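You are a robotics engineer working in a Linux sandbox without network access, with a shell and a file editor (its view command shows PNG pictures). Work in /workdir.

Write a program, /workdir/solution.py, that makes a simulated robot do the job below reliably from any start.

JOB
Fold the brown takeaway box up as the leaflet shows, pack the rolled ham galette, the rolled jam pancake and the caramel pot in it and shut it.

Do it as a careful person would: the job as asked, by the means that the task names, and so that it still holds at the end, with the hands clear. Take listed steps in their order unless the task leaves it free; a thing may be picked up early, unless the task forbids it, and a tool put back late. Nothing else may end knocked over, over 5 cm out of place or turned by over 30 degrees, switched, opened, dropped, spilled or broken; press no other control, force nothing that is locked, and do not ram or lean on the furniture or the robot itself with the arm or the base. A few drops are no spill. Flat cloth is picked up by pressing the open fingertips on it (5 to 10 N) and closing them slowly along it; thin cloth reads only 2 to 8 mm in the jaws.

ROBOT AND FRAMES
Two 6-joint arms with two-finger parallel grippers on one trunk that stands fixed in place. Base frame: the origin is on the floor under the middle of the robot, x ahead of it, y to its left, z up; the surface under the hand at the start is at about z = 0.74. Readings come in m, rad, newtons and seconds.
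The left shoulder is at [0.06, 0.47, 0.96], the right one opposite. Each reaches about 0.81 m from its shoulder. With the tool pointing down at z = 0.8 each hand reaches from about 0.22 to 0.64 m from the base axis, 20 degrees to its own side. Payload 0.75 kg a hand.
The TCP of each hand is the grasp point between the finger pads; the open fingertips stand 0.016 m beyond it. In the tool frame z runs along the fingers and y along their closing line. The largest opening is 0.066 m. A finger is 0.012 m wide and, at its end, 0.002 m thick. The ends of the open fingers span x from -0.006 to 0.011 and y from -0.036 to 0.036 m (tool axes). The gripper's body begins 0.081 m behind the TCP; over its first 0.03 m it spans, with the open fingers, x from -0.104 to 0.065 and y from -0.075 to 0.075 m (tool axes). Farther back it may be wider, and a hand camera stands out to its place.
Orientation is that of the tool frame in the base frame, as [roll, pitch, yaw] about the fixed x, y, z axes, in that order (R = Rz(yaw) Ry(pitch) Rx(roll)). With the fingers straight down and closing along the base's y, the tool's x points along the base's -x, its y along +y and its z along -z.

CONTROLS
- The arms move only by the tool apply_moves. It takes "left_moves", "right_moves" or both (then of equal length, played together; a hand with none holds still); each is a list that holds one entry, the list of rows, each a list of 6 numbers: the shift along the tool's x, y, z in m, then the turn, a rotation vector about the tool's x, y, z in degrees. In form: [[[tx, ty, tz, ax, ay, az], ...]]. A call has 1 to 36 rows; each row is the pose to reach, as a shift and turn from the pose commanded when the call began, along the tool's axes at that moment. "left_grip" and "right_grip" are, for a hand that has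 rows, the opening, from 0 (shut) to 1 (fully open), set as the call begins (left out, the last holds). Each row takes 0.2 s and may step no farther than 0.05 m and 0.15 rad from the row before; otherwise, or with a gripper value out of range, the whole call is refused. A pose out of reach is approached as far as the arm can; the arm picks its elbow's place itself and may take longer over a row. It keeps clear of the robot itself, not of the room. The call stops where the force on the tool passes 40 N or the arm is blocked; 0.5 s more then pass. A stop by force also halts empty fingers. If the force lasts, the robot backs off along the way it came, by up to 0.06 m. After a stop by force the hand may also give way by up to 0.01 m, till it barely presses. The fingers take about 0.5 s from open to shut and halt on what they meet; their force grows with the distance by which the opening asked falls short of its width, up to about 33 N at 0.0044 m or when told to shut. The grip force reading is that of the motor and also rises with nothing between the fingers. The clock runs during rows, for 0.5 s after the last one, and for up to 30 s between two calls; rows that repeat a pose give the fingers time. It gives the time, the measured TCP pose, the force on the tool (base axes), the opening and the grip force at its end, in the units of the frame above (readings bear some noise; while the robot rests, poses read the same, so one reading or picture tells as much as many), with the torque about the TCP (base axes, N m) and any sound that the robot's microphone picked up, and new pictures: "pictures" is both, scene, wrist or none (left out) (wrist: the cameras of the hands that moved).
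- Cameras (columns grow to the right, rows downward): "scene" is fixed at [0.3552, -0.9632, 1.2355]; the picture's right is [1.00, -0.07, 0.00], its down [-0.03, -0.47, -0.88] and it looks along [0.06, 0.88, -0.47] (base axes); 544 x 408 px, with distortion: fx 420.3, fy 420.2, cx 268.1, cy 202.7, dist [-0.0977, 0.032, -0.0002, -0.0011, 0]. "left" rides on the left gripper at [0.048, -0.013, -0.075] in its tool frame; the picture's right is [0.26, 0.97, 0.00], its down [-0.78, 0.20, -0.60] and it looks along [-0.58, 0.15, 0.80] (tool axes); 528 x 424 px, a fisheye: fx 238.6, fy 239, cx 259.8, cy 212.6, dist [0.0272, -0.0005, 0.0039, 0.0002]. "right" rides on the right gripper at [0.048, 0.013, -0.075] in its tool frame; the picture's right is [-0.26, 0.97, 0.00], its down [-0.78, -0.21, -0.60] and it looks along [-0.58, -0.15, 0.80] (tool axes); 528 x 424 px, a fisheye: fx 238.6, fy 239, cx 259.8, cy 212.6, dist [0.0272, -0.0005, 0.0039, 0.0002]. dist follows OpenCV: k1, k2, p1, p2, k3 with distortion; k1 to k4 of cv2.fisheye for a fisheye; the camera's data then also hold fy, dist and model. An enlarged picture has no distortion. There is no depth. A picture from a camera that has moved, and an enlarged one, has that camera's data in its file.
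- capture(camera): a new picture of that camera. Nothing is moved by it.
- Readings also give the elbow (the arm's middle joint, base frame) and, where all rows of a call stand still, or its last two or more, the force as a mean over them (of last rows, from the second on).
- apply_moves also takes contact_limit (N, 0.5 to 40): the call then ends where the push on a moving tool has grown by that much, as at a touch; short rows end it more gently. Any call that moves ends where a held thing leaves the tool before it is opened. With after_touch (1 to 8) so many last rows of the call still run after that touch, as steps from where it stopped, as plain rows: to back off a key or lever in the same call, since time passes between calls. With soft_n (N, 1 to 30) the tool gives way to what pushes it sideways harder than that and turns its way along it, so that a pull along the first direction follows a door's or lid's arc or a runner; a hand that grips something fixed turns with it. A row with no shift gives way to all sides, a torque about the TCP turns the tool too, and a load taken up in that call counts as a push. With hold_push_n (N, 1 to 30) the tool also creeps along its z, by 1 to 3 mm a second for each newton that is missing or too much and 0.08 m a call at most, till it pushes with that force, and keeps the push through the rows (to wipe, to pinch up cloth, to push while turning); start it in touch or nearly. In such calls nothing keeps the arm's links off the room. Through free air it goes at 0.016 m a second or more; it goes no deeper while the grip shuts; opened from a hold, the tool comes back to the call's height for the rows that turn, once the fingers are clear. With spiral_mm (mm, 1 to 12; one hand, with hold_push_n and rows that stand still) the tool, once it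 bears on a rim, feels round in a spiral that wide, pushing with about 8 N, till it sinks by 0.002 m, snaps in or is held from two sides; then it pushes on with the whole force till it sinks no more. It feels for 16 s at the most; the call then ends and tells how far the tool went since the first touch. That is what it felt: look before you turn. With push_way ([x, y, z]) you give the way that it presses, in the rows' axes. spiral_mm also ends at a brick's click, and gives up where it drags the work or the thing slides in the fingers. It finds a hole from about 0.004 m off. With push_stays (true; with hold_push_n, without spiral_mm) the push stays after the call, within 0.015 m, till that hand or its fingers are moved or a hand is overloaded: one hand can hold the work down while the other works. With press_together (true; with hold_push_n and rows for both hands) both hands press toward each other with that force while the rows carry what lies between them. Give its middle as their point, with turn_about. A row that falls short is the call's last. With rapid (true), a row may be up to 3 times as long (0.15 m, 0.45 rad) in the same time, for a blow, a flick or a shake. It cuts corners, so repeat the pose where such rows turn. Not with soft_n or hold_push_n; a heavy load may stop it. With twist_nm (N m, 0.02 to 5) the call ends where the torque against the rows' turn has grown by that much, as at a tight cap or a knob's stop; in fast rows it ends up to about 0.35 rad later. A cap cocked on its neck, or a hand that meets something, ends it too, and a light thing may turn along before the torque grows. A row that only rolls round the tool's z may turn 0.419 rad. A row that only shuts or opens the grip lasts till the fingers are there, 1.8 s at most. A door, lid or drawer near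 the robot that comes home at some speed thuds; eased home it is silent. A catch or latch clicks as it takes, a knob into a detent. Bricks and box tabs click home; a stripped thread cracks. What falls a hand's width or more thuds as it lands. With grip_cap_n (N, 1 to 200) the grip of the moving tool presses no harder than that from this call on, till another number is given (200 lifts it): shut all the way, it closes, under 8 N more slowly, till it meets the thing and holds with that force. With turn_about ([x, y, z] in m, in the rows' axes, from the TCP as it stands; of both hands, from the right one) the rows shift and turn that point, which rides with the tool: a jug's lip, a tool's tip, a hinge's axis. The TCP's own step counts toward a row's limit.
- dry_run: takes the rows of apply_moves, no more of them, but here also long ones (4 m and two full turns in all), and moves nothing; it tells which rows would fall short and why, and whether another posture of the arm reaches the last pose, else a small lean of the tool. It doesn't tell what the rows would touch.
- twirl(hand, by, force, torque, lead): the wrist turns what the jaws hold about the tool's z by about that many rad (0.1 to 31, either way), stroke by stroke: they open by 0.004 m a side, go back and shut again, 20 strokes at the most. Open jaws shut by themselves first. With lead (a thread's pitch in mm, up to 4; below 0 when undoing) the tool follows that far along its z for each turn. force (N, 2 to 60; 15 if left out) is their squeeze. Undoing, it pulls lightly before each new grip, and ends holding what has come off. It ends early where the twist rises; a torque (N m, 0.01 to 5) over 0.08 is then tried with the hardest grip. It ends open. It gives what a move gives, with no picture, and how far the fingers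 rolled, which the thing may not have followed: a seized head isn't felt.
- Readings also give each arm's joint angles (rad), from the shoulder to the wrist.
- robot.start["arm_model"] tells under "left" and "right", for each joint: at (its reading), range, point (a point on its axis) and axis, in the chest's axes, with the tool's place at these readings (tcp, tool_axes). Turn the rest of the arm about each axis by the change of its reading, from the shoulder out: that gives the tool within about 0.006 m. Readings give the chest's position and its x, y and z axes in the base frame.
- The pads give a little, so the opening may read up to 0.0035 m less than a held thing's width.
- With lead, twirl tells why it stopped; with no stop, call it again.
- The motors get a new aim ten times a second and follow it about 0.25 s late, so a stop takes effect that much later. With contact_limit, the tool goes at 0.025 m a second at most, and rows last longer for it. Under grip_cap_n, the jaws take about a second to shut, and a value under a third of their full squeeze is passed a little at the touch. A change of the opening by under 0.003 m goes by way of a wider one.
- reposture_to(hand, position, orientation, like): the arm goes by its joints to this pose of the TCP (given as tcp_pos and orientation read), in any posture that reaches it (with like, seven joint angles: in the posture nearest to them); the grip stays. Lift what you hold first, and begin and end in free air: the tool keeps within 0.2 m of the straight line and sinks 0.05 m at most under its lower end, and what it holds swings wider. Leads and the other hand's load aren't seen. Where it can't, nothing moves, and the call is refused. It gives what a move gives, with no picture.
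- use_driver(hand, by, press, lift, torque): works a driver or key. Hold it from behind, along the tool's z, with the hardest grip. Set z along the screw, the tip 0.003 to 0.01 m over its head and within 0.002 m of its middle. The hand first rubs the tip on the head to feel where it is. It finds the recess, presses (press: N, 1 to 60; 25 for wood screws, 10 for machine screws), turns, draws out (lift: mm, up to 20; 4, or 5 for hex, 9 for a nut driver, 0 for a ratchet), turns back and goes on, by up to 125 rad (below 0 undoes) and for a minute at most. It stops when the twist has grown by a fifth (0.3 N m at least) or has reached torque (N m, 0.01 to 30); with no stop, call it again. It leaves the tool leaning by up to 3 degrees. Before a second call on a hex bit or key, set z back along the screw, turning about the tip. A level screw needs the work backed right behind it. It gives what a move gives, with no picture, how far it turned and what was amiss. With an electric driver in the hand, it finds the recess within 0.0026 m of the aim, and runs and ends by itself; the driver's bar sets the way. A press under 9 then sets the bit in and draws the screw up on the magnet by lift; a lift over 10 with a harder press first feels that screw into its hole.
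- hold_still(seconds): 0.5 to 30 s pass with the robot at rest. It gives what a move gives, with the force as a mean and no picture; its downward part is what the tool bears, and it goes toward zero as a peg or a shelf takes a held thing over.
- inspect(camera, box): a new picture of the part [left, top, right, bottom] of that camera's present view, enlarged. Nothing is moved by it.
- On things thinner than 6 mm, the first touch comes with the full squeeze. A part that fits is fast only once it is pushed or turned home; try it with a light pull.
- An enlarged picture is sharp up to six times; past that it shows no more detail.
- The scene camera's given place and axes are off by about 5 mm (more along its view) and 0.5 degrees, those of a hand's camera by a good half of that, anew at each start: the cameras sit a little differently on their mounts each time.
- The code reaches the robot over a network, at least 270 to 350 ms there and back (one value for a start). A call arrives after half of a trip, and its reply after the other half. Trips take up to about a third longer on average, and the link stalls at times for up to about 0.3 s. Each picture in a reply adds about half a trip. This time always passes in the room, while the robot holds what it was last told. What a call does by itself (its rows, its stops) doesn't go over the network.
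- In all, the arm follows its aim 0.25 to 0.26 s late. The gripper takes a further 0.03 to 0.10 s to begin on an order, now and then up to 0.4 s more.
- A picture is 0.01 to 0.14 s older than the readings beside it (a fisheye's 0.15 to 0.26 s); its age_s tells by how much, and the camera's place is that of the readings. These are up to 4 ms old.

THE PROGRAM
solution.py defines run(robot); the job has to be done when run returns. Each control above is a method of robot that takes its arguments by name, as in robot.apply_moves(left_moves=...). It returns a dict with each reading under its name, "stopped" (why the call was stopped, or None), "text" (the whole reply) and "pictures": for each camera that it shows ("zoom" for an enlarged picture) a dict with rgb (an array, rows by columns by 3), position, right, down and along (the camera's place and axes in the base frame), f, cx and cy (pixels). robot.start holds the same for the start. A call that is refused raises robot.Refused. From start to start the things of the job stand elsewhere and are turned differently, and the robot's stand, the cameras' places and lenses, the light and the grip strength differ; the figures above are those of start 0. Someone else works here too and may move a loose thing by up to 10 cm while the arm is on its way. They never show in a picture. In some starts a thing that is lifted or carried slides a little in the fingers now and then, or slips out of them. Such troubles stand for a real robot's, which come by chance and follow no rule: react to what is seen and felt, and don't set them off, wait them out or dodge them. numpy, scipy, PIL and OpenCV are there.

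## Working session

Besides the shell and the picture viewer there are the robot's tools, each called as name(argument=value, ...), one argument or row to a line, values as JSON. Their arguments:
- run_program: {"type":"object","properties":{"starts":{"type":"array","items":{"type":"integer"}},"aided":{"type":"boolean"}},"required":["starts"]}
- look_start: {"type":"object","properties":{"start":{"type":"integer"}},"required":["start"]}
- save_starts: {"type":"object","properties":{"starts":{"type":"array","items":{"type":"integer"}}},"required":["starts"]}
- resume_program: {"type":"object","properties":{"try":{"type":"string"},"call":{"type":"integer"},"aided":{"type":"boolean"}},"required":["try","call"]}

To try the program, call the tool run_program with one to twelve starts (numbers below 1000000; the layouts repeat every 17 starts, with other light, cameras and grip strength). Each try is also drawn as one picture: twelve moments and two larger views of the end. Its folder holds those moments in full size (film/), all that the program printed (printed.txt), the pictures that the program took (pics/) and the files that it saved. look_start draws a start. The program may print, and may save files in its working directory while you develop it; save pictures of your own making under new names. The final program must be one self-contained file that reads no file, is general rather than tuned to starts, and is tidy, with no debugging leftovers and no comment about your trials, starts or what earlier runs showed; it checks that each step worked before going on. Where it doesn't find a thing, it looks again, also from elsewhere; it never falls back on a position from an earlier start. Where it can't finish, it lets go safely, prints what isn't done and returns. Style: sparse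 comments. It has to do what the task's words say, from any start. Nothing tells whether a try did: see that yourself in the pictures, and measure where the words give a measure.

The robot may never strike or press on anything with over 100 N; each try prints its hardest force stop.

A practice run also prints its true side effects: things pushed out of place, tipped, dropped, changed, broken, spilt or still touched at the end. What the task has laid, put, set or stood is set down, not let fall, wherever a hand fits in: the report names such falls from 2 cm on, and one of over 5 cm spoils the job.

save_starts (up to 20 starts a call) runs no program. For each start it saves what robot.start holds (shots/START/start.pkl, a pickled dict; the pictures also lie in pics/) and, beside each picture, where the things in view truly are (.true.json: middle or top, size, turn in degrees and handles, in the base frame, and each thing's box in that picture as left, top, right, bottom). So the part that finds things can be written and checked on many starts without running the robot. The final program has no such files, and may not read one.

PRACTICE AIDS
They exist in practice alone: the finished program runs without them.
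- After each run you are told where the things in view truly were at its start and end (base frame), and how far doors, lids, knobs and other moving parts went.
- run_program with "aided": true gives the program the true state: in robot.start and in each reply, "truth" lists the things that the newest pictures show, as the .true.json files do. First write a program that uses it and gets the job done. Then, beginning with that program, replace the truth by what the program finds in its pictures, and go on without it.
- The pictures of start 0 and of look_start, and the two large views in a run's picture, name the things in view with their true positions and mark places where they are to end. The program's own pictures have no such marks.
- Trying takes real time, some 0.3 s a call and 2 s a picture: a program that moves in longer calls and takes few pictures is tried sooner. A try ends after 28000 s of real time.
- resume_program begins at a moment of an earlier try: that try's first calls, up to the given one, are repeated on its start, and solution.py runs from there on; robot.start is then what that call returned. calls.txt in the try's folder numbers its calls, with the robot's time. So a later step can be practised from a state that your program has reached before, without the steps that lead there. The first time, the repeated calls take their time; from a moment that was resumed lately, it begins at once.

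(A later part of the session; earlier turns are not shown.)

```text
truly, at the start (base frame, m): brown takeaway box middle [0.369, -0.197, 0.741], turned -162.0 degrees; rolled ham galette middle [0.509, 0.205, 0.752], turned 160.0 degrees; brown takeaway box inside top [0.37, -0.199, 0.743], turned -162.0 degrees; rolled jam pancake middle [0.381, 0.094, 0.752], turned 74.0 degrees; caramel pot middle [0.289, 0.093, 0.749], turned -62.0 degrees; brown takeaway box front wall middle [0.335, -0.092, 0.741], turned to -0.0 degrees (shut 90.0, open 0.0); brown takeaway box right side middle [0.255, -0.235, 0.741], turned to 0.0 degrees (shut 90.0, open 0.0); brown takeaway box right front ear middle [0.221, -0.13, 0.741], turned to -0.0 degrees (shut 90.0, open 0.0); brown takeaway box wall top middle [0.326, -0.064, 0.741], turned to -0.0 degrees (shut 90.0, open 0.0); brown takeaway box inner wall middle [0.317, -0.036, 0.741], turned to -0.0 degrees (shut 90.0, open 0.0); brown takeaway box left front ear middle [0.45, -0.055, 0.741], turned to -0.0 degrees (shut 90.0, open 0.0); brown takeaway box back wall middle [0.404, -0.303, 0.741], turned to -0.0 degrees (shut 90.0, open 0.0); brown takeaway box left side middle [0.484, -0.16, 0.741], turned to 0.0 degrees (shut 90.0, open 0.0); brown takeaway box right back ear middle [0.289, -0.339, 0.741], turned to 0.0 degrees (shut 90.0, open 0.0); brown takeaway box left back ear middle [0.518, -0.265, 0.741], turned to 0.0 degrees (shut 90.0, open 0.0); brown takeaway box lid middle [0.436, -0.403, 0.741], turned to 0.0 degrees (shut 90.0, open 0.0)
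truly, at the end (base frame, m): brown takeaway box wall top middle [0.376, 0.045, 0.795], turned to 88.8 degrees (shut 90.0, open 0.0); brown takeaway box right front ear middle [0.312, 0.043, 0.768], turned to 89.6 degrees (shut 90.0, open 0.0); brown takeaway box right lid wing middle [0.291, -0.042, 0.771], turned to 92.9 degrees (shut 90.0, open 0.0); brown takeaway box lid middle [0.379, -0.041, 0.791], turned to 92.8 degrees (shut 90.0, open 0.0); brown takeaway box right side middle [0.285, -0.039, 0.768], turned to 89.5 degrees (shut 90.0, open 0.0); brown takeaway box inner wall middle [0.377, 0.041, 0.769], turned to 90.4 degrees (shut 90.0, open 0.0); brown takeaway box lid flap middle [0.377, 0.038, 0.766], turned to 87.3 degrees (shut 90.0, open 0.0); brown takeaway box front wall middle [0.376, 0.049, 0.768], turned to 89.5 degrees (shut 90.0, open 0.0); brown takeaway box right back ear middle [0.317, -0.119, 0.768], turned to 89.6 degrees (shut 90.0, open 0.0); brown takeaway box back wall middle [0.382, -0.12, 0.768], turned to 89.5 degrees (shut 90.0, open 0.0); brown takeaway box left side middle [0.473, -0.033, 0.768], turned to 89.5 degrees (shut 90.0, open 0.0); box leaflet middle [0.741, -0.309, 0.873], turned -87.0 degrees
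truly, parts that move: brown takeaway box front wall turns from 90 (shut) to 0 (open) degrees: -0 at the start, -0 to 90.6 on the way, 89.5 at the end; brown takeaway box right side turns from 90 (shut) to 0 (open) degrees: 0 at the start, 0 to 134.4 on the way, 89.5 at the end; brown takeaway box right front ear turns from 90 (shut) to 0 (open) degrees: -0 at the start, -0.7 to 160.5 on the way, 89.6 at the end; brown takeaway box wall top turns from 90 (shut) to 0 (open) degrees: -0 at the start, -0 to 97.4 on the way, 88.8 at the end; brown takeaway box inner wall turns from 90 (shut) to 0 (open) degrees: -0 at the start, -0 to 109.3 on the way, 90.4 at the end; brown takeaway box left front ear turns from 90 (shut) to 0 (open) degrees: -0 at the start, -3.2 to 133.4 on the way, 89.6 at the end; brown takeaway box back wall turns from 90 (shut) to 0 (open) degrees: -0 at the start, -0.6 to 90.6 on the way, 89.5 at the end; brown takeaway box left side turns from 90 (shut) to 0 (open) degrees: 0 at the start, 0 to 136.5 on the way, 89.5 at the end

start 2015: the program ran to its end; ended at 997 s after 471 calls; force stops 0; side effects: none; picture: runs/098_start2015/film.png
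truly, at the start (base frame, m): brown takeaway box middle [0.339, -0.05, 0.741], turned 178.0 degrees; rolled ham galette middle [0.557, 0.062, 0.752], turned 164.0 degrees; brown takeaway box inside top [0.339, -0.052, 0.743], turned 178.0 degrees; rolled jam pancake middle [0.38, 0.192, 0.752], turned -14.0 degrees; caramel pot middle [0.304, 0.337, 0.749], turned 57.0 degrees; brown takeaway box back wall middle [0.335, -0.161, 0.741], turned to -0.0 degrees (shut 90.0, open 0.0); brown takeaway box left side middle [0.46, -0.054, 0.741], turned to 0.0 degrees (shut 90.0, open 0.0); brown takeaway box right side middle [0.218, -0.047, 0.741], turned to 0.0 degrees (shut 90.0, open 0.0); brown takeaway box front wall middle [0.343, 0.06, 0.741], turned to -0.0 degrees (shut 90.0, open 0.0); brown takeaway box left back ear middle [0.456, -0.164, 0.741], turned to 0.0 degrees (shut 90.0, open 0.0); brown takeaway box right back ear middle [0.215, -0.157, 0.741], turned to 0.0 degrees (shut 90.0, open 0.0); brown takeaway box wall top middle [0.343, 0.09, 0.741], turned to -0.0 degrees (shut 90.0, open 0.0); brown takeaway box left front ear middle [0.463, 0.056, 0.741], turned to -0.0 degrees (shut 90.0, open 0.0); brown takeaway box right front ear middle [0.222, 0.063, 0.741], turned to -0.0 degrees (shut 90.0, open 0.0); brown takeaway box inner wall middle [0.344, 0.119, 0.741], turned to -0.0 degrees (shut 90.0, open 0.0); brown takeaway box lid middle [0.332, -0.267, 0.741], turned to 0.0 degrees (shut 90.0, open 0.0)
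truly, at the end (base frame, m): brown takeaway box middle [0.373, -0.035, 0.741], turned -179.0 degrees; brown takeaway box wall top middle [0.372, 0.046, 0.794], turned to 91.0 degrees (shut 90.0, open 0.0); brown takeaway box right front ear middle [0.307, 0.045, 0.768], turned to 89.6 degrees (shut 90.0, open 0.0); brown takeaway box right lid wing middle [0.285, -0.039, 0.771], turned to 93.4 degrees (shut 90.0, open 0.0); brown takeaway box lid middle [0.373, -0.04, 0.791], turned to 92.9 degrees (shut 90.0, open 0.0); brown takeaway box right side middle [0.279, -0.036, 0.768], turned to 89.5 degrees (shut 90.0, open 0.0); brown takeaway box inner wall middle [0.372, 0.043, 0.768], turned to 89.4 degrees (shut 90.0, open 0.0); brown takeaway box lid flap middle [0.372, 0.039, 0.766], turned to 85.7 degrees (shut 90.0, open 0.0); brown takeaway box front wall middle [0.372, 0.05, 0.768], turned to 89.5 degrees (shut 90.0, open 0.0); brown takeaway box right back ear middle [0.309, -0.117, 0.768], turned to 89.6 degrees (shut 90.0, open 0.0); brown takeaway box back wall middle [0.374, -0.119, 0.768], turned to 89.4 degrees (shut 90.0, open 0.0); brown takeaway box left side middle [0.467, -0.033, 0.768], turned to 89.5 degrees (shut 90.0, open 0.0); box leaflet middle [0.621, -0.224, 0.873], turned -91.0 degrees
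truly, parts that move: brown takeaway box back wall turns from 90 (shut) to 0 (open) degrees: -0 at the start, -0.3 to 90.5 on the way, 89.4 at the end; brown takeaway box left side turns from 90 (shut) to 0 (open) degrees: 0 at the start, 0 to 135.6 on the way, 89.5 at the end; brown takeaway box right side turns from 90 (shut) to 0 (open) degrees: 0 at the start, 0 to 132.2 on the way, 89.5 at the end; brown takeaway box front wall turns from 90 (shut) to 0 (open) degrees: -0 at the start, -0 to 90.6 on the way, 89.5 at the end; brown takeaway box left back ear turns from 90 (shut) to 0 (open) degrees: 0 at the start, -2.1 to 172 on the way, 89.6 at the end; brown takeaway box right back ear turns from 90 (shut) to 0 (open) degrees: 0 at the start, -1.5 to 172 on the way, 89.6 at the end; brown takeaway box wall top turns from 90 (shut) to 0 (open) degrees: -0 at the start, -0 to 97.2 on the way, 91 at the end; brown takeaway box left front ear turns from 90 (shut) to 0 (open) degrees: -0 at the start, -1.7 to 135 on the way, 89.6 at the end
The galette slipped out of the fingers.

start 2016: the program ran to its end; ended at 988 s after 452 calls; force stops 0; side effects: none; picture: runs/098_start2016/film.png
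truly, at the start (base frame, m): brown takeaway box middle [0.398, -0.172, 0.741], turned -157.0 degrees; rolled ham galette middle [0.543, 0.2, 0.752], turned 7.0 degrees; brown takeaway box inside top [0.398, -0.174, 0.743], turned -157.0 degrees; rolled jam pancake middle [0.383, 0.099, 0.752], turned 67.0 degrees; caramel pot middle [0.288, 0.239, 0.749], turned -166.0 degrees; brown takeaway box front wall middle [0.355, -0.07, 0.741], turned to -0.0 degrees (shut 90.0, open 0.0); brown takeaway box inner wall middle [0.333, -0.015, 0.741], turned to -0.0 degrees (shut 90.0, open 0.0); brown takeaway box wall top middle [0.344, -0.042, 0.741], turned to -0.0 degrees (shut 90.0, open 0.0); brown takeaway box right front ear middle [0.244, -0.117, 0.741], turned to -0.0 degrees (shut 90.0, open 0.0); brown takeaway box left front ear middle [0.467, -0.025, 0.741], turned to -0.0 degrees (shut 90.0, open 0.0); brown takeaway box right side middle [0.286, -0.219, 0.741], turned to 0.0 degrees (shut 90.0, open 0.0); brown takeaway box left side middle [0.509, -0.126, 0.741], turned to 0.0 degrees (shut 90.0, open 0.0); brown takeaway box back wall middle [0.44, -0.275, 0.741], turned to -0.0 degrees (shut 90.0, open 0.0); brown takeaway box right back ear middle [0.329, -0.32, 0.741], turned to 0.0 degrees (shut 90.0, open 0.0); brown takeaway box left back ear middle [0.551, -0.228, 0.741], turned to 0.0 degrees (shut 90.0, open 0.0); brown takeaway box lid middle [0.481, -0.372, 0.741], turned to 0.0 degrees (shut 90.0, open 0.0)
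truly, at the end (base frame, m): brown takeaway box middle [0.373, -0.031, 0.741], turned -178.0 degrees; brown takeaway box wall top middle [0.37, 0.05, 0.795], turned to 87.8 degrees (shut 90.0, open 0.0); brown takeaway box right front ear middle [0.305, 0.048, 0.768], turned to 89.6 degrees (shut 90.0, open 0.0); brown takeaway box right lid wing middle [0.285, -0.036, 0.771], turned to 94.8 degrees (shut 90.0, open 0.0); brown takeaway box lid middle [0.373, -0.036, 0.791], turned to 92.6 degrees (shut 90.0, open 0.0); brown takeaway box right side middle [0.278, -0.034, 0.768], turned to 89.5 degrees (shut 90.0, open 0.0); brown takeaway box inner wall middle [0.37, 0.046, 0.769], turned to 91.5 degrees (shut 90.0, open 0.0); brown takeaway box lid flap middle [0.37, 0.043, 0.766], turned to 87.5 degrees (shut 90.0, open 0.0); brown takeaway box front wall middle [0.37, 0.054, 0.768], turned to 89.5 degrees (shut 90.0, open 0.0); brown takeaway box right back ear middle [0.311, -0.114, 0.768], turned to 89.6 degrees (shut 90.0, open 0.0); brown takeaway box back wall middle [0.375, -0.115, 0.768], turned to 89.8 degrees (shut 90.0, open 0.0); brown takeaway box left side middle [0.467, -0.027, 0.768], turned to 89.5 degrees (shut 90.0, open 0.0); box leaflet middle [0.711, -0.214, 0.873], turned -86.0 degrees
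truly, parts that move: brown takeaway box front wall turns from 90 (shut) to 0 (open) degrees: -0 at the start, -0 to 90.6 on the way, 89.5 at the end; brown takeaway box inner wall turns from 90 (shut) to 0 (open) degrees: -0 at the start, -0 to 108.9 on the way, 91.5 at the end; brown takeaway box wall top turns from 90 (shut) to 0 (open) degrees: -0 at the start, -0 to 96.8 on the way, 87.8 at the end; brown takeaway box right front ear turns from 90 (shut) to 0 (open) degrees: -0 at the start, -0 to 161.8 on the way, 89.6 at the end; brown takeaway box left front ear turns from 90 (shut) to 0 (open) degrees: -0 at the start, -4 to 132.8 on the way, 89.6 at the end; brown takeaway box right side turns from 90 (shut) to 0 (open) degrees: 0 at the start, 0 to 133.2 on the way, 89.5 at the end; brown takeaway box left side turns from 90 (shut) to 0 (open) degrees: 0 at the start, 0 to 137.1 on the way, 89.5 at the end; brown takeaway box back wall turns from 90 (shut) to 0 (open) degrees: -0 at the start, -1.3 to 90.5 on the way, 89.8 at the end
The pancake slipped out of the fingers.

start 2017: the program ran to its end; ended at 933 s after 439 calls; force stops 0; side effects: none; picture: runs/098_start2017/film.png
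truly, at the start (base frame, m): brown takeaway box middle [0.433, -0.241, 0.741], turned -167.0 degrees; rolled ham galette middle [0.552, 0.102, 0.752], turned 109.0 degrees; brown takeaway box inside top [0.433, -0.242, 0.743], turned -167.0 degrees; rolled jam pancake middle [0.366, 0.132, 0.752], turned -30.0 degrees; caramel pot middle [0.419, 0.032, 0.749], turned -15.0 degrees; brown takeaway box front wall middle [0.408, -0.133, 0.741], turned to -0.0 degrees (shut 90.0, open 0.0); brown takeaway box right front ear middle [0.291, -0.16, 0.741], turned to -0.0 degrees (shut 90.0, open 0.0); brown takeaway box wall top middle [0.401, -0.104, 0.741], turned to -0.0 degrees (shut 90.0, open 0.0); brown takeaway box right side middle [0.315, -0.268, 0.741], turned to 0.0 degrees (shut 90.0, open 0.0); brown takeaway box inner wall middle [0.395, -0.075, 0.741], turned to -0.0 degrees (shut 90.0, open 0.0); brown takeaway box left front ear middle [0.526, -0.107, 0.741], turned to -0.0 degrees (shut 90.0, open 0.0); brown takeaway box left side middle [0.55, -0.214, 0.741], turned to 0.0 degrees (shut 90.0, open 0.0); brown takeaway box back wall middle [0.457, -0.349, 0.741], turned to -0.0 degrees (shut 90.0, open 0.0); brown takeaway box right back ear middle [0.34, -0.375, 0.741], turned to 0.0 degrees (shut 90.0, open 0.0); brown takeaway box left back ear middle [0.575, -0.321, 0.741], turned to 0.0 degrees (shut 90.0, open 0.0); brown takeaway box lid middle [0.481, -0.452, 0.741], turned to 0.0 degrees (shut 90.0, open 0.0)
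truly, at the end (base frame, m): brown takeaway box middle [0.372, -0.026, 0.741], turned -178.0 degrees; brown takeaway box wall top middle [0.369, 0.055, 0.795], turned to 88.2 degrees (shut 90.0, open 0.0); brown takeaway box right front ear middle [0.304, 0.053, 0.768], turned to 89.6 degrees (shut 90.0, open 0.0); brown takeaway box lid middle [0.372, -0.031, 0.791], turned to 92.7 degrees (shut 90.0, open 0.0); brown takeaway box right lid wing middle [0.284, -0.031, 0.771], turned to 94.1 degrees (shut 90.0, open 0.0); brown takeaway box right side middle [0.278, -0.029, 0.768], turned to 89.5 degrees (shut 90.0, open 0.0); brown takeaway box inner wall middle [0.369, 0.051, 0.769], turned to 91.0 degrees (shut 90.0, open 0.0); brown takeaway box lid flap middle [0.37, 0.048, 0.766], turned to 87.4 degrees (shut 90.0, open 0.0); brown takeaway box front wall middle [0.369, 0.058, 0.768], turned to 89.5 degrees (shut 90.0, open 0.0); brown takeaway box right back ear middle [0.309, -0.109, 0.768], turned to 89.6 degrees (shut 90.0, open 0.0); brown takeaway box back wall middle [0.374, -0.11, 0.768], turned to 89.6 degrees (shut 90.0, open 0.0); brown takeaway box left side middle [0.466, -0.023, 0.768], turned to 89.5 degrees (shut 90.0, open 0.0); box leaflet middle [0.785, -0.213, 0.873], turned -101.0 degrees
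truly, parts that move: brown takeaway box front wall turns from 90 (shut) to 0 (open) degrees: -0 at the start, -0 to 90.6 on the way, 89.5 at the end; brown takeaway box right front ear turns from 90 (shut) to 0 (open) degrees: -0 at the start, -0.3 to 162.1 on the way, 89.6 at the end; brown takeaway box wall top turns from 90 (shut) to 0 (open) degrees: -0 at the start, -0 to 96.7 on the way, 88.2 at the end; brown takeaway box right side turns from 90 (shut) to 0 (open) degrees: 0 at the start, 0 to 134.2 on the way, 89.5 at the end; brown takeaway box inner wall turns from 90 (shut) to 0 (open) degrees: -0 at the start, -0 to 109 on the way, 91 at the end; brown takeaway box left front ear turns from 90 (shut) to 0 (open) degrees: -0 at the start, -2.3 to 133.1 on the way, 89.6 at the end; brown takeaway box left side turns from 90 (shut) to 0 (open) degrees: 0 at the start, -0.3 to 136.1 on the way, 89.5 at the end; brown takeaway box back wall turns from 90 (shut) to 0 (open) degrees: -0 at the start, -0.3 to 90.5 on the way, 89.6 at the end
```

```bash
cd /workdir && cmp solution.py bak/final_098.py && cmp solution.py runs/098_start2006/solution.py && echo same && cat chk.py && python3 chk.py 098; for d in runs/098_*; do echo "$d: $(cat $d/printed.txt | cut -c1-200)"; done
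```

```text
same
import sys,glob,cv2,numpy as np,os
run=sys.argv[1]; A=[];B=[]
for d in sorted(glob.glob(f'runs/{run}_*'),key=lambda d:int(d.split('start')[1])):
    L=sorted(glob.glob(d+'/pics/*_left.png'),key=lambda f:int(os.path.basename(f).split('_')[0])); n=[int(os.path.basename(f).split('_')[0]) for f in L]
    k=max(i for i in range(len(n)) if not os.path.exists(d+'/pics/%03d_right.png'%(n[i]+1)))
    for out,f in((A,L[k]),(B,sorted(glob.glob(d+'/film/*'))[-1])):
        im=cv2.imread(f)
        if out is B: h,w=im.shape[:2]; im=im[int(h*.2):int(h*.75),int(w*.15):int(w*.72)]
        im=cv2.resize(im,(320,245),interpolation=cv2.INTER_AREA); cv2.putText(im,d.split('_')[1],(3,14),0,0.5,(0,255,255),1); out.append(im)
for name,ims in(('a',A),('b',B)):
    ims=ims+[ims[0]*0]*(-len(ims)%4); cv2.imwrite(f'/tmp/{name}.png',np.vstack([np.hstack(ims[i:i+4]) for i in range(0,len(ims),4)]))
runs/098_start2006: 
runs/098_start2007: 
runs/098_start2008: 
runs/098_start2009: 
runs/098_start2010: The inner wall's tabs were not heard to click home.
runs/098_start2011: 
runs/098_start2012: 
runs/098_start2013: 
runs/098_start2014: 
runs/098_start2015: The galette slipped out of the fingers.
runs/098_start2016: The pancake slipped out of the fingers.
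runs/098_start2017: 
```

View /tmp/a.png

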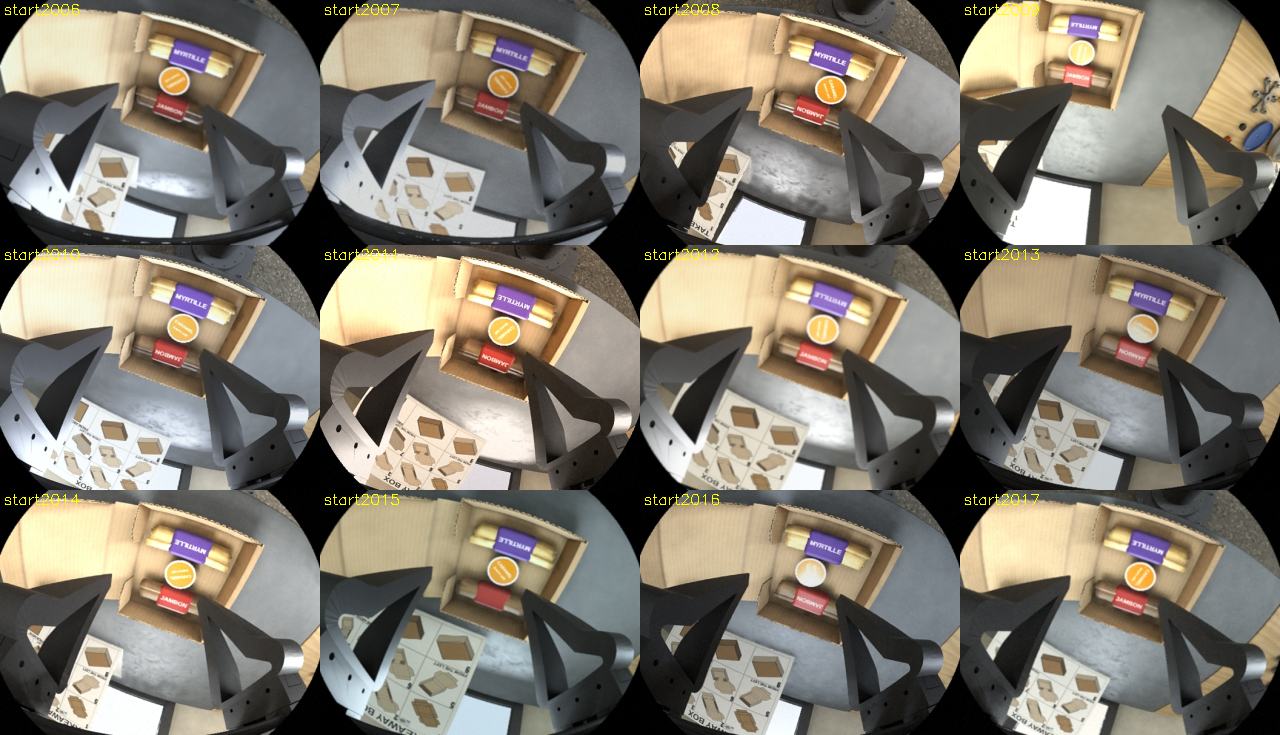

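View /tmp/b.png

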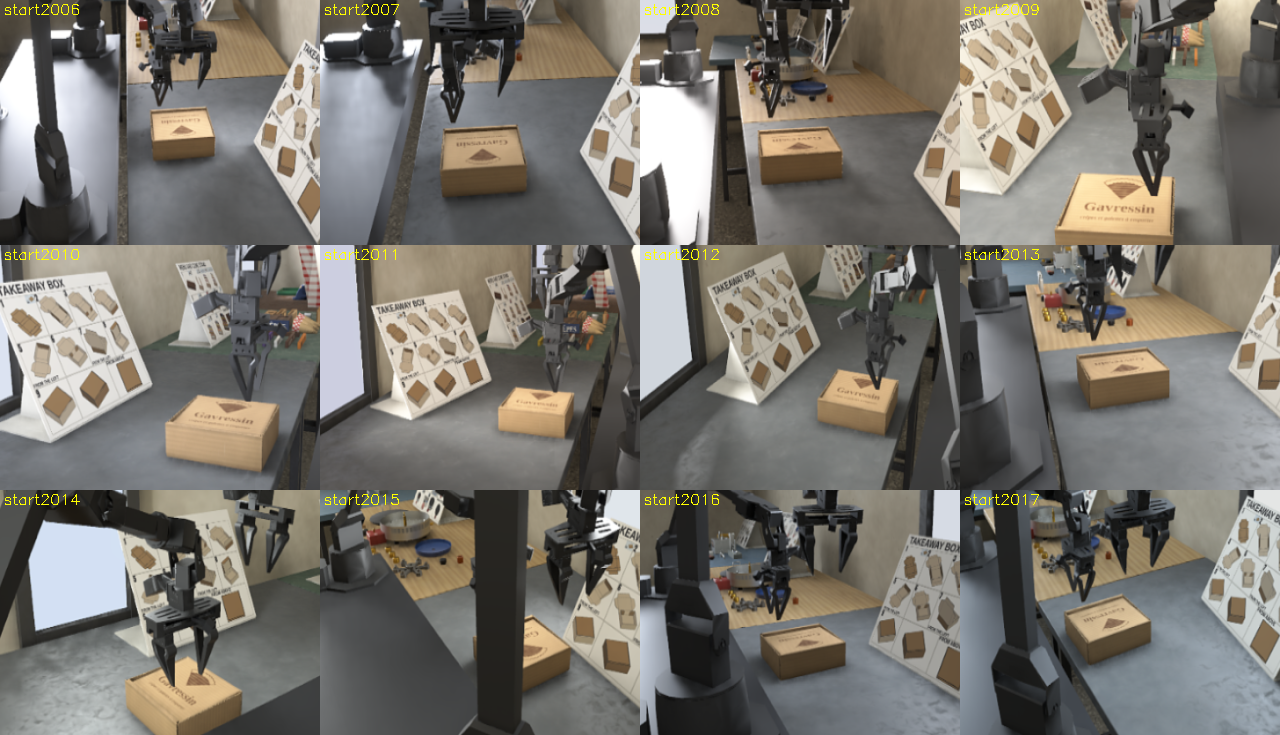

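```bash
cd /workdir && head -3 runs/098_start2015/calls.txt | cut -c1-260; for s in 2015 2016 2010; do echo "-- $s"; grep -n -i "held\|thud\|click\|heard" runs/098_start$s/calls.txt | cut -c1-200 | head -14; done
```

```text
1 0.9 s reposture_to
2 1.9 s reposture_to
3 5.4 s apply_moves
-- 2015
-- 2016
-- 2010
```

```bash
cd /workdir && cat > /tmp/s.py <<'E'
import sys,glob,cv2,numpy as np,os
ims=[]
for s in sys.argv[1:]:
    d=f'runs/{s}'
    L=sorted(glob.glob(d+'/pics/*_left.png'),key=lambda f:int(os.path.basename(f).split('_')[0])); row=[]
    for f in L:
        n=int(os.path.basename(f).split('_')[0])
        if n>22 and not os.path.exists(d+'/pics/%03d_right.png'%(n+1)) and not os.path.exists(d+'/pics/%03d_right.png'%n):
            im=cv2.resize(cv2.imread(f),(176,141),interpolation=cv2.INTER_AREA); cv2.putText(im,f'{s[-4:]} {n}',(3,12),0,0.4,(0,255,255),1); row.append(im)
    ims+=row+[row[0]*0]*(-len(row)%10)
cv2.imwrite('/tmp/c.png',np.vstack([np.hstack(ims[i:i+10]) for i in range(0,len(ims),10)]))
E
python3 /tmp/s.py 098_start2015 098_start2016; grep -n reposture runs/098_start2015/calls.txt runs/098_start2016/calls.txt | cut -d: -f1,3 | tr '\n' ';' | sed 's/runs.098_start//g; s/.calls.txt//g; s/ reposture_to//g'
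```

```text
2015:1 0.9 s;2015:2 1.9 s;2015:218 477.4 s;2015:219 478.5 s;2015:222 482.3 s;2015:223 483.3 s;2015:224 484.4 s;2015:370 814.9 s;2015:371 815.9 s;2016:1 0.9 s;2016:2 2.0 s;2016:43 135.5 s;2016:44 136.7 s;
```

View /tmp/c.png

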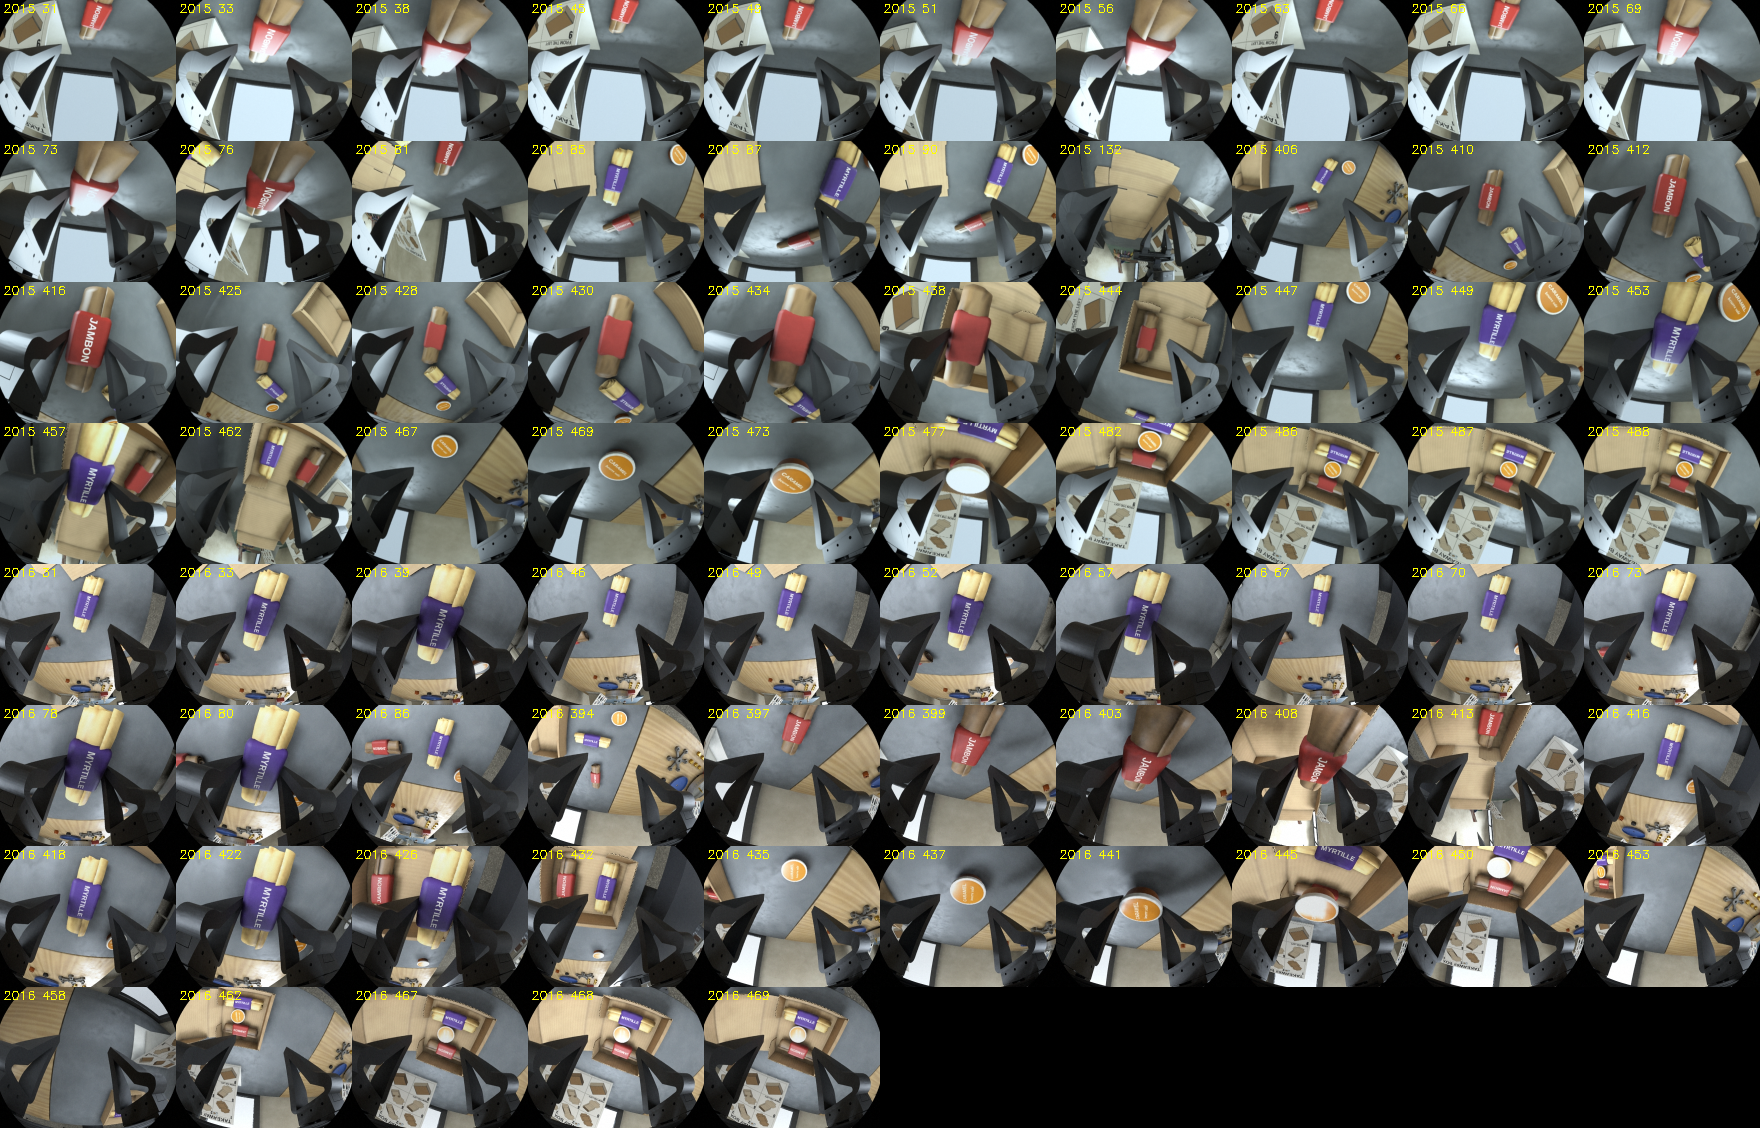

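```bash
cd /workdir; grep -h "heard" runs/0[789]*/out.txt | sed 's/.*>> [0-9]* //' | sort | uniq -c | sort -rn | head; grep -H "^D lid" runs/0[789]*/out.txt | awk '{print $NF}' | sort | uniq -c; grep -H "heard" runs/08[2-9]*/out.txt | cut -c1-120; cat > /tmp/t.py <<'E'
import glob,cv2,os,numpy as np
out=[]
for s in (2010,2011):
    d=f'runs/098_start{s}'
    L=sorted(glob.glob(d+'/pics/*_left.png'),key=lambda f:int(os.path.basename(f).split('_')[0])); n=[int(os.path.basename(f).split('_')[0]) for f in L]
    R=sorted(glob.glob(d+'/pics/*_right.png'),key=lambda f:int(os.path.basename(f).split('_')[0]))
    k=[n[i] for i in range(len(n)) if n[i]>300 and not os.path.exists(d+'/pics/%03d_right.png'%(n[i]+1))][0]
    f=[r for r in R if int(os.path.basename(r).split('_')[0])<k][-1]; print(f)
    out.append(cv2.imread(f))
cv2.imwrite('/tmp/d.png',np.hstack(out))
E
python3 /tmp/t.py
```

```text
     54 seat_front heard: click, click
      2 press_top heard: click, click
      1 let_go heard: click, click
      1 hold heard: click, click
      1 fold_wing heard: click, click
     33 2
runs/083_start40123/out.txt:   >> 240 seat_front heard: click, click
runs/083_start860001/out.txt:   >> 194 seat_front heard: click, click
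runs/083_start94/out.txt:   >> 290 seat_front heard: click, click
runs/085_start860001/out.txt:   >> 212 press_top heard: click, click
runs/098_start2010/pics/409_right.png
runs/098_start2011/pics/350_right.png
```

run_program(
  starts=[2018,2019,2020,2021,2022,53009,161803,424242,707106,999331],
)

```text
start 2018: the program ran to its end; ended at 942 s after 441 calls; force stops 0; side effects: none; picture: runs/099_start2018/film.png
truly, at the start (base frame, m): brown takeaway box middle [0.4, -0.122, 0.741], turned 179.0 degrees; rolled ham galette middle [0.539, 0.119, 0.752], turned 26.0 degrees; brown takeaway box inside top [0.4, -0.124, 0.743], turned 179.0 degrees; rolled jam pancake middle [0.425, 0.163, 0.752], turned -98.0 degrees; caramel pot middle [0.336, 0.225, 0.749], turned 149.0 degrees; brown takeaway box right side middle [0.279, -0.12, 0.741], turned to 0.0 degrees (shut 90.0, open 0.0); brown takeaway box right back ear middle [0.278, -0.23, 0.741], turned to 0.0 degrees (shut 90.0, open 0.0); brown takeaway box right front ear middle [0.281, -0.01, 0.741], turned to -0.0 degrees (shut 90.0, open 0.0); brown takeaway box back wall middle [0.398, -0.233, 0.741], turned to -0.0 degrees (shut 90.0, open 0.0); brown takeaway box front wall middle [0.401, -0.011, 0.741], turned to -0.0 degrees (shut 90.0, open 0.0); brown takeaway box inner wall middle [0.402, 0.048, 0.741], turned to -0.0 degrees (shut 90.0, open 0.0); brown takeaway box wall top middle [0.402, 0.019, 0.741], turned to -0.0 degrees (shut 90.0, open 0.0); brown takeaway box left side middle [0.52, -0.124, 0.741], turned to 0.0 degrees (shut 90.0, open 0.0); brown takeaway box right lid wing middle [0.287, -0.34, 0.741], turned to 0.0 degrees (shut 90.0, open 0.0);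 brown takeaway box left back ear middle [0.519, -0.234, 0.741], turned to 0.0 degrees (shut 90.0, open 0.0); brown takeaway box lid middle [0.397, -0.338, 0.741], turned to 0.0 degrees (shut 90.0, open 0.0)
truly, at the end (base frame, m): brown takeaway box middle [0.367, -0.04, 0.741], turned -179.0 degrees; brown takeaway box wall top middle [0.366, 0.041, 0.795], turned to 88.8 degrees (shut 90.0, open 0.0); brown takeaway box right front ear middle [0.301, 0.04, 0.768], turned to 89.6 degrees (shut 90.0, open 0.0); brown takeaway box right lid wing middle [0.279, -0.043, 0.771], turned to 94.1 degrees (shut 90.0, open 0.0); brown takeaway box lid middle [0.367, -0.045, 0.792], turned to 92.0 degrees (shut 90.0, open 0.0); brown takeaway box right side middle [0.273, -0.041, 0.768], turned to 89.4 degrees (shut 90.0, open 0.0); brown takeaway box inner wall middle [0.366, 0.038, 0.769], turned to 90.8 degrees (shut 90.0, open 0.0); brown takeaway box lid flap middle [0.366, 0.034, 0.767], turned to 87.7 degrees (shut 90.0, open 0.0); brown takeaway box front wall middle [0.366, 0.044, 0.768], turned to 89.5 degrees (shut 90.0, open 0.0); brown takeaway box right back ear middle [0.303, -0.122, 0.768], turned to 89.6 degrees (shut 90.0, open 0.0); brown takeaway box back wall middle [0.368, -0.124, 0.768], turned to 90.0 degrees (shut 90.0, open 0.0); brown takeaway box left side middle [0.461, -0.039, 0.768], turned to 89.5 degrees (shut 90.0, open 0.0); box leaflet middle [0.729, -0.251, 0.873], turned -98.0 degrees
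truly, parts that move: brown takeaway box right side turns from 90 (shut) to 0 (open) degrees: 0 at the start, -0.1 to 128.2 on the way, 89.4 at the end; brown takeaway box right back ear turns from 90 (shut) to 0 (open) degrees: 0 at the start, -1.4 to 172 on the way, 89.6 at the end; brown takeaway box right front ear turns from 90 (shut) to 0 (open) degrees: -0 at the start, -0 to 161.2 on the way, 89.6 at the end; brown takeaway box back wall turns from 90 (shut) to 0 (open) degrees: -0 at the start, -1 to 90.5 on the way, 90 at the end; brown takeaway box front wall turns from 90 (shut) to 0 (open) degrees: -0 at the start, -0 to 90.7 on the way, 89.5 at the end; brown takeaway box inner wall turns from 90 (shut) to 0 (open) degrees: -0 at the start, -0 to 109.9 on the way, 90.8 at the end; brown takeaway box wall top turns from 90 (shut) to 0 (open) degrees: -0 at the start, -0 to 96.4 on the way, 88.8 at the end; brown takeaway box left side turns from 90 (shut) to 0 (open) degrees: 0 at the start, -0.1 to 136.1 on the way, 89.5 at the end

start 2019: the program ran to its end; ended at 936 s after 444 calls; force stops 0; side effects: none; picture: runs/099_start2019/film.png
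truly, at the start (base frame, m): brown takeaway box middle [0.373, -0.208, 0.741], turned 153.0 degrees; rolled ham galette middle [0.498, 0.215, 0.752], turned -104.0 degrees; brown takeaway box inside top [0.372, -0.209, 0.743], turned 153.0 degrees; rolled jam pancake middle [0.41, 0.116, 0.752], turned 101.0 degrees; caramel pot middle [0.257, 0.077, 0.749], turned 108.0 degrees; brown takeaway box left side middle [0.481, -0.262, 0.741], turned to 0.0 degrees (shut 90.0, open 0.0); brown takeaway box left back ear middle [0.431, -0.36, 0.741], turned to 0.0 degrees (shut 90.0, open 0.0); brown takeaway box left front ear middle [0.53, -0.164, 0.741], turned to -0.0 degrees (shut 90.0, open 0.0); brown takeaway box back wall middle [0.323, -0.307, 0.741], turned to -0.0 degrees (shut 90.0, open 0.0); brown takeaway box front wall middle [0.423, -0.109, 0.741], turned to -0.0 degrees (shut 90.0, open 0.0); brown takeaway box wall top middle [0.436, -0.082, 0.741], turned to -0.0 degrees (shut 90.0, open 0.0); box leaflet middle [0.709, -0.145, 0.873], turned -86.0 degrees; brown takeaway box left lid wing middle [0.372, -0.454, 0.741], turned to 0.0 degrees (shut 90.0, open 0.0); brown takeaway box inner wall middle [0.45, -0.056, 0.741], turned to -0.0 degrees (shut 90.0, open 0.0); brown takeaway box right front ear middle [0.315, -0.055, 0.741], turned to -0.0 degrees (shut 90.0, open 0.0); brown takeaway box lid middle [0.275, -0.401, 0.741], turned to -0.0 degrees (shut 90.0, open 0.0)
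truly, at the end (base frame, m): brown takeaway box wall top middle [0.371, 0.052, 0.795], turned to 88.8 degrees (shut 90.0, open 0.0); brown takeaway box right lid wing middle [0.283, -0.032, 0.771], turned to 93.3 degrees (shut 90.0, open 0.0); brown takeaway box lid middle [0.371, -0.035, 0.791], turned to 92.4 degrees (shut 90.0, open 0.0); brown takeaway box right side middle [0.277, -0.03, 0.768], turned to 89.5 degrees (shut 90.0, open 0.0); brown takeaway box inner wall middle [0.371, 0.048, 0.769], turned to 90.8 degrees (shut 90.0, open 0.0); brown takeaway box lid flap middle [0.371, 0.044, 0.766], turned to 87.3 degrees (shut 90.0, open 0.0); brown takeaway box front wall middle [0.371, 0.055, 0.768], turned to 89.5 degrees (shut 90.0, open 0.0); brown takeaway box right back ear middle [0.306, -0.111, 0.768], turned to 89.6 degrees (shut 90.0, open 0.0); brown takeaway box back wall middle [0.371, -0.114, 0.768], turned to 90.0 degrees (shut 90.0, open 0.0); brown takeaway box left side middle [0.465, -0.029, 0.768], turned to 89.5 degrees (shut 90.0, open 0.0); box leaflet middle [0.709, -0.145, 0.873], turned -86.0 degrees
truly, parts that move: brown takeaway box left side turns from 90 (shut) to 0 (open) degrees: 0 at the start, -0.1 to 136.6 on the way, 89.5 at the end; brown takeaway box left back ear turns from 90 (shut) to 0 (open) degrees: 0 at the start, -3.4 to 172 on the way, 89.6 at the end; brown takeaway box left front ear turns from 90 (shut) to 0 (open) degrees: -0 at the start, -3.4 to 134.5 on the way, 89.6 at the end; brown takeaway box back wall turns from 90 (shut) to 0 (open) degrees: -0 at the start, -0.2 to 90.5 on the way, 90 at the end; brown takeaway box front wall turns from 90 (shut) to 0 (open) degrees: -0 at the start, -0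 to 90.6 on the way, 89.5 at the end; brown takeaway box wall top turns from 90 (shut) to 0 (open) degrees: -0 at the start, -0 to 96.5 on the way, 88.8 at the end; brown takeaway box left lid wing turns from 90 (shut) to 0 (open) degrees: 0 at the start, -1.6 to 172 on the way, 93.6 at the end; brown takeaway box inner wall turns from 90 (shut) to 0 (open) degrees: -0 at the start, -0 to 109.4 on the way, 90.8 at the end
The pancake slipped out of the fingers.

start 2020: the program ran to its end; ended at 930 s after 426 calls; force stops 0; side effects: none; picture: runs/099_start2020/film.png
truly, at the start (base frame, m): brown takeaway box middle [0.296, -0.055, 0.741], turned 151.0 degrees; rolled ham galette middle [0.538, 0.074, 0.752], turned 13.0 degrees; brown takeaway box inside top [0.295, -0.056, 0.743], turned 151.0 degrees; rolled jam pancake middle [0.407, 0.245, 0.752], turned 66.0 degrees; caramel pot middle [0.242, 0.202, 0.749], turned 41.0 degrees; brown takeaway box left side middle [0.402, -0.112, 0.741], turned to -0.0 degrees (shut 90.0, open 0.0); brown takeaway box left back ear middle [0.349, -0.209, 0.741], turned to 0.0 degrees (shut 90.0, open 0.0); brown takeaway box back wall middle [0.243, -0.152, 0.741], turned to -0.0 degrees (shut 90.0, open 0.0); brown takeaway box left front ear middle [0.455, -0.015, 0.741], turned to -0.0 degrees (shut 90.0, open 0.0); brown takeaway box front wall middle [0.349, 0.043, 0.741], turned to -0.0 degrees (shut 90.0, open 0.0); brown takeaway box wall top middle [0.363, 0.069, 0.741], turned to -0.0 degrees (shut 90.0, open 0.0); brown takeaway box right side middle [0.19, 0.003, 0.741], turned to 0.0 degrees (shut 90.0, open 0.0); brown takeaway box inner wall middle [0.378, 0.095, 0.741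], turned to -0.0 degrees (shut 90.0, open 0.0); brown takeaway box right back ear middle [0.138, -0.094, 0.741], turned to 0.0 degrees (shut 90.0, open 0.0); brown takeaway box lid middle [0.193, -0.244, 0.741], turned to 0.0 degrees (shut 90.0, open 0.0); brown takeaway box left lid wing middle [0.288, -0.3, 0.741], turned to 0.0 degrees (shut 90.0, open 0.0)
truly, at the end (base frame, m): brown takeaway box wall top middle [0.371, 0.053, 0.795], turned to 88.6 degrees (shut 90.0, open 0.0); brown takeaway box right lid wing middle [0.284, -0.032, 0.771], turned to 93.3 degrees (shut 90.0, open 0.0); brown takeaway box lid middle [0.372, -0.033, 0.792], turned to 92.4 degrees (shut 90.0, open 0.0); brown takeaway box right side middle [0.278, -0.029, 0.768], turned to 89.5 degrees (shut 90.0, open 0.0); brown takeaway box inner wall middle [0.371, 0.05, 0.769], turned to 90.9 degrees (shut 90.0, open 0.0); brown takeaway box lid flap middle [0.371, 0.046, 0.767], turned to 87.4 degrees (shut 90.0, open 0.0); brown takeaway box front wall middle [0.371, 0.057, 0.768], turned to 89.5 degrees (shut 90.0, open 0.0); brown takeaway box right back ear middle [0.308, -0.11, 0.768], turned to 89.6 degrees (shut 90.0, open 0.0); brown takeaway box back wall middle [0.373, -0.112, 0.768], turned to 89.6 degrees (shut 90.0, open 0.0); brown takeaway box left side middle [0.466, -0.026, 0.768], turned to 89.5 degrees (shut 90.0, open 0.0); box leaflet middle [0.673, -0.232, 0.873], turned -96.0 degrees
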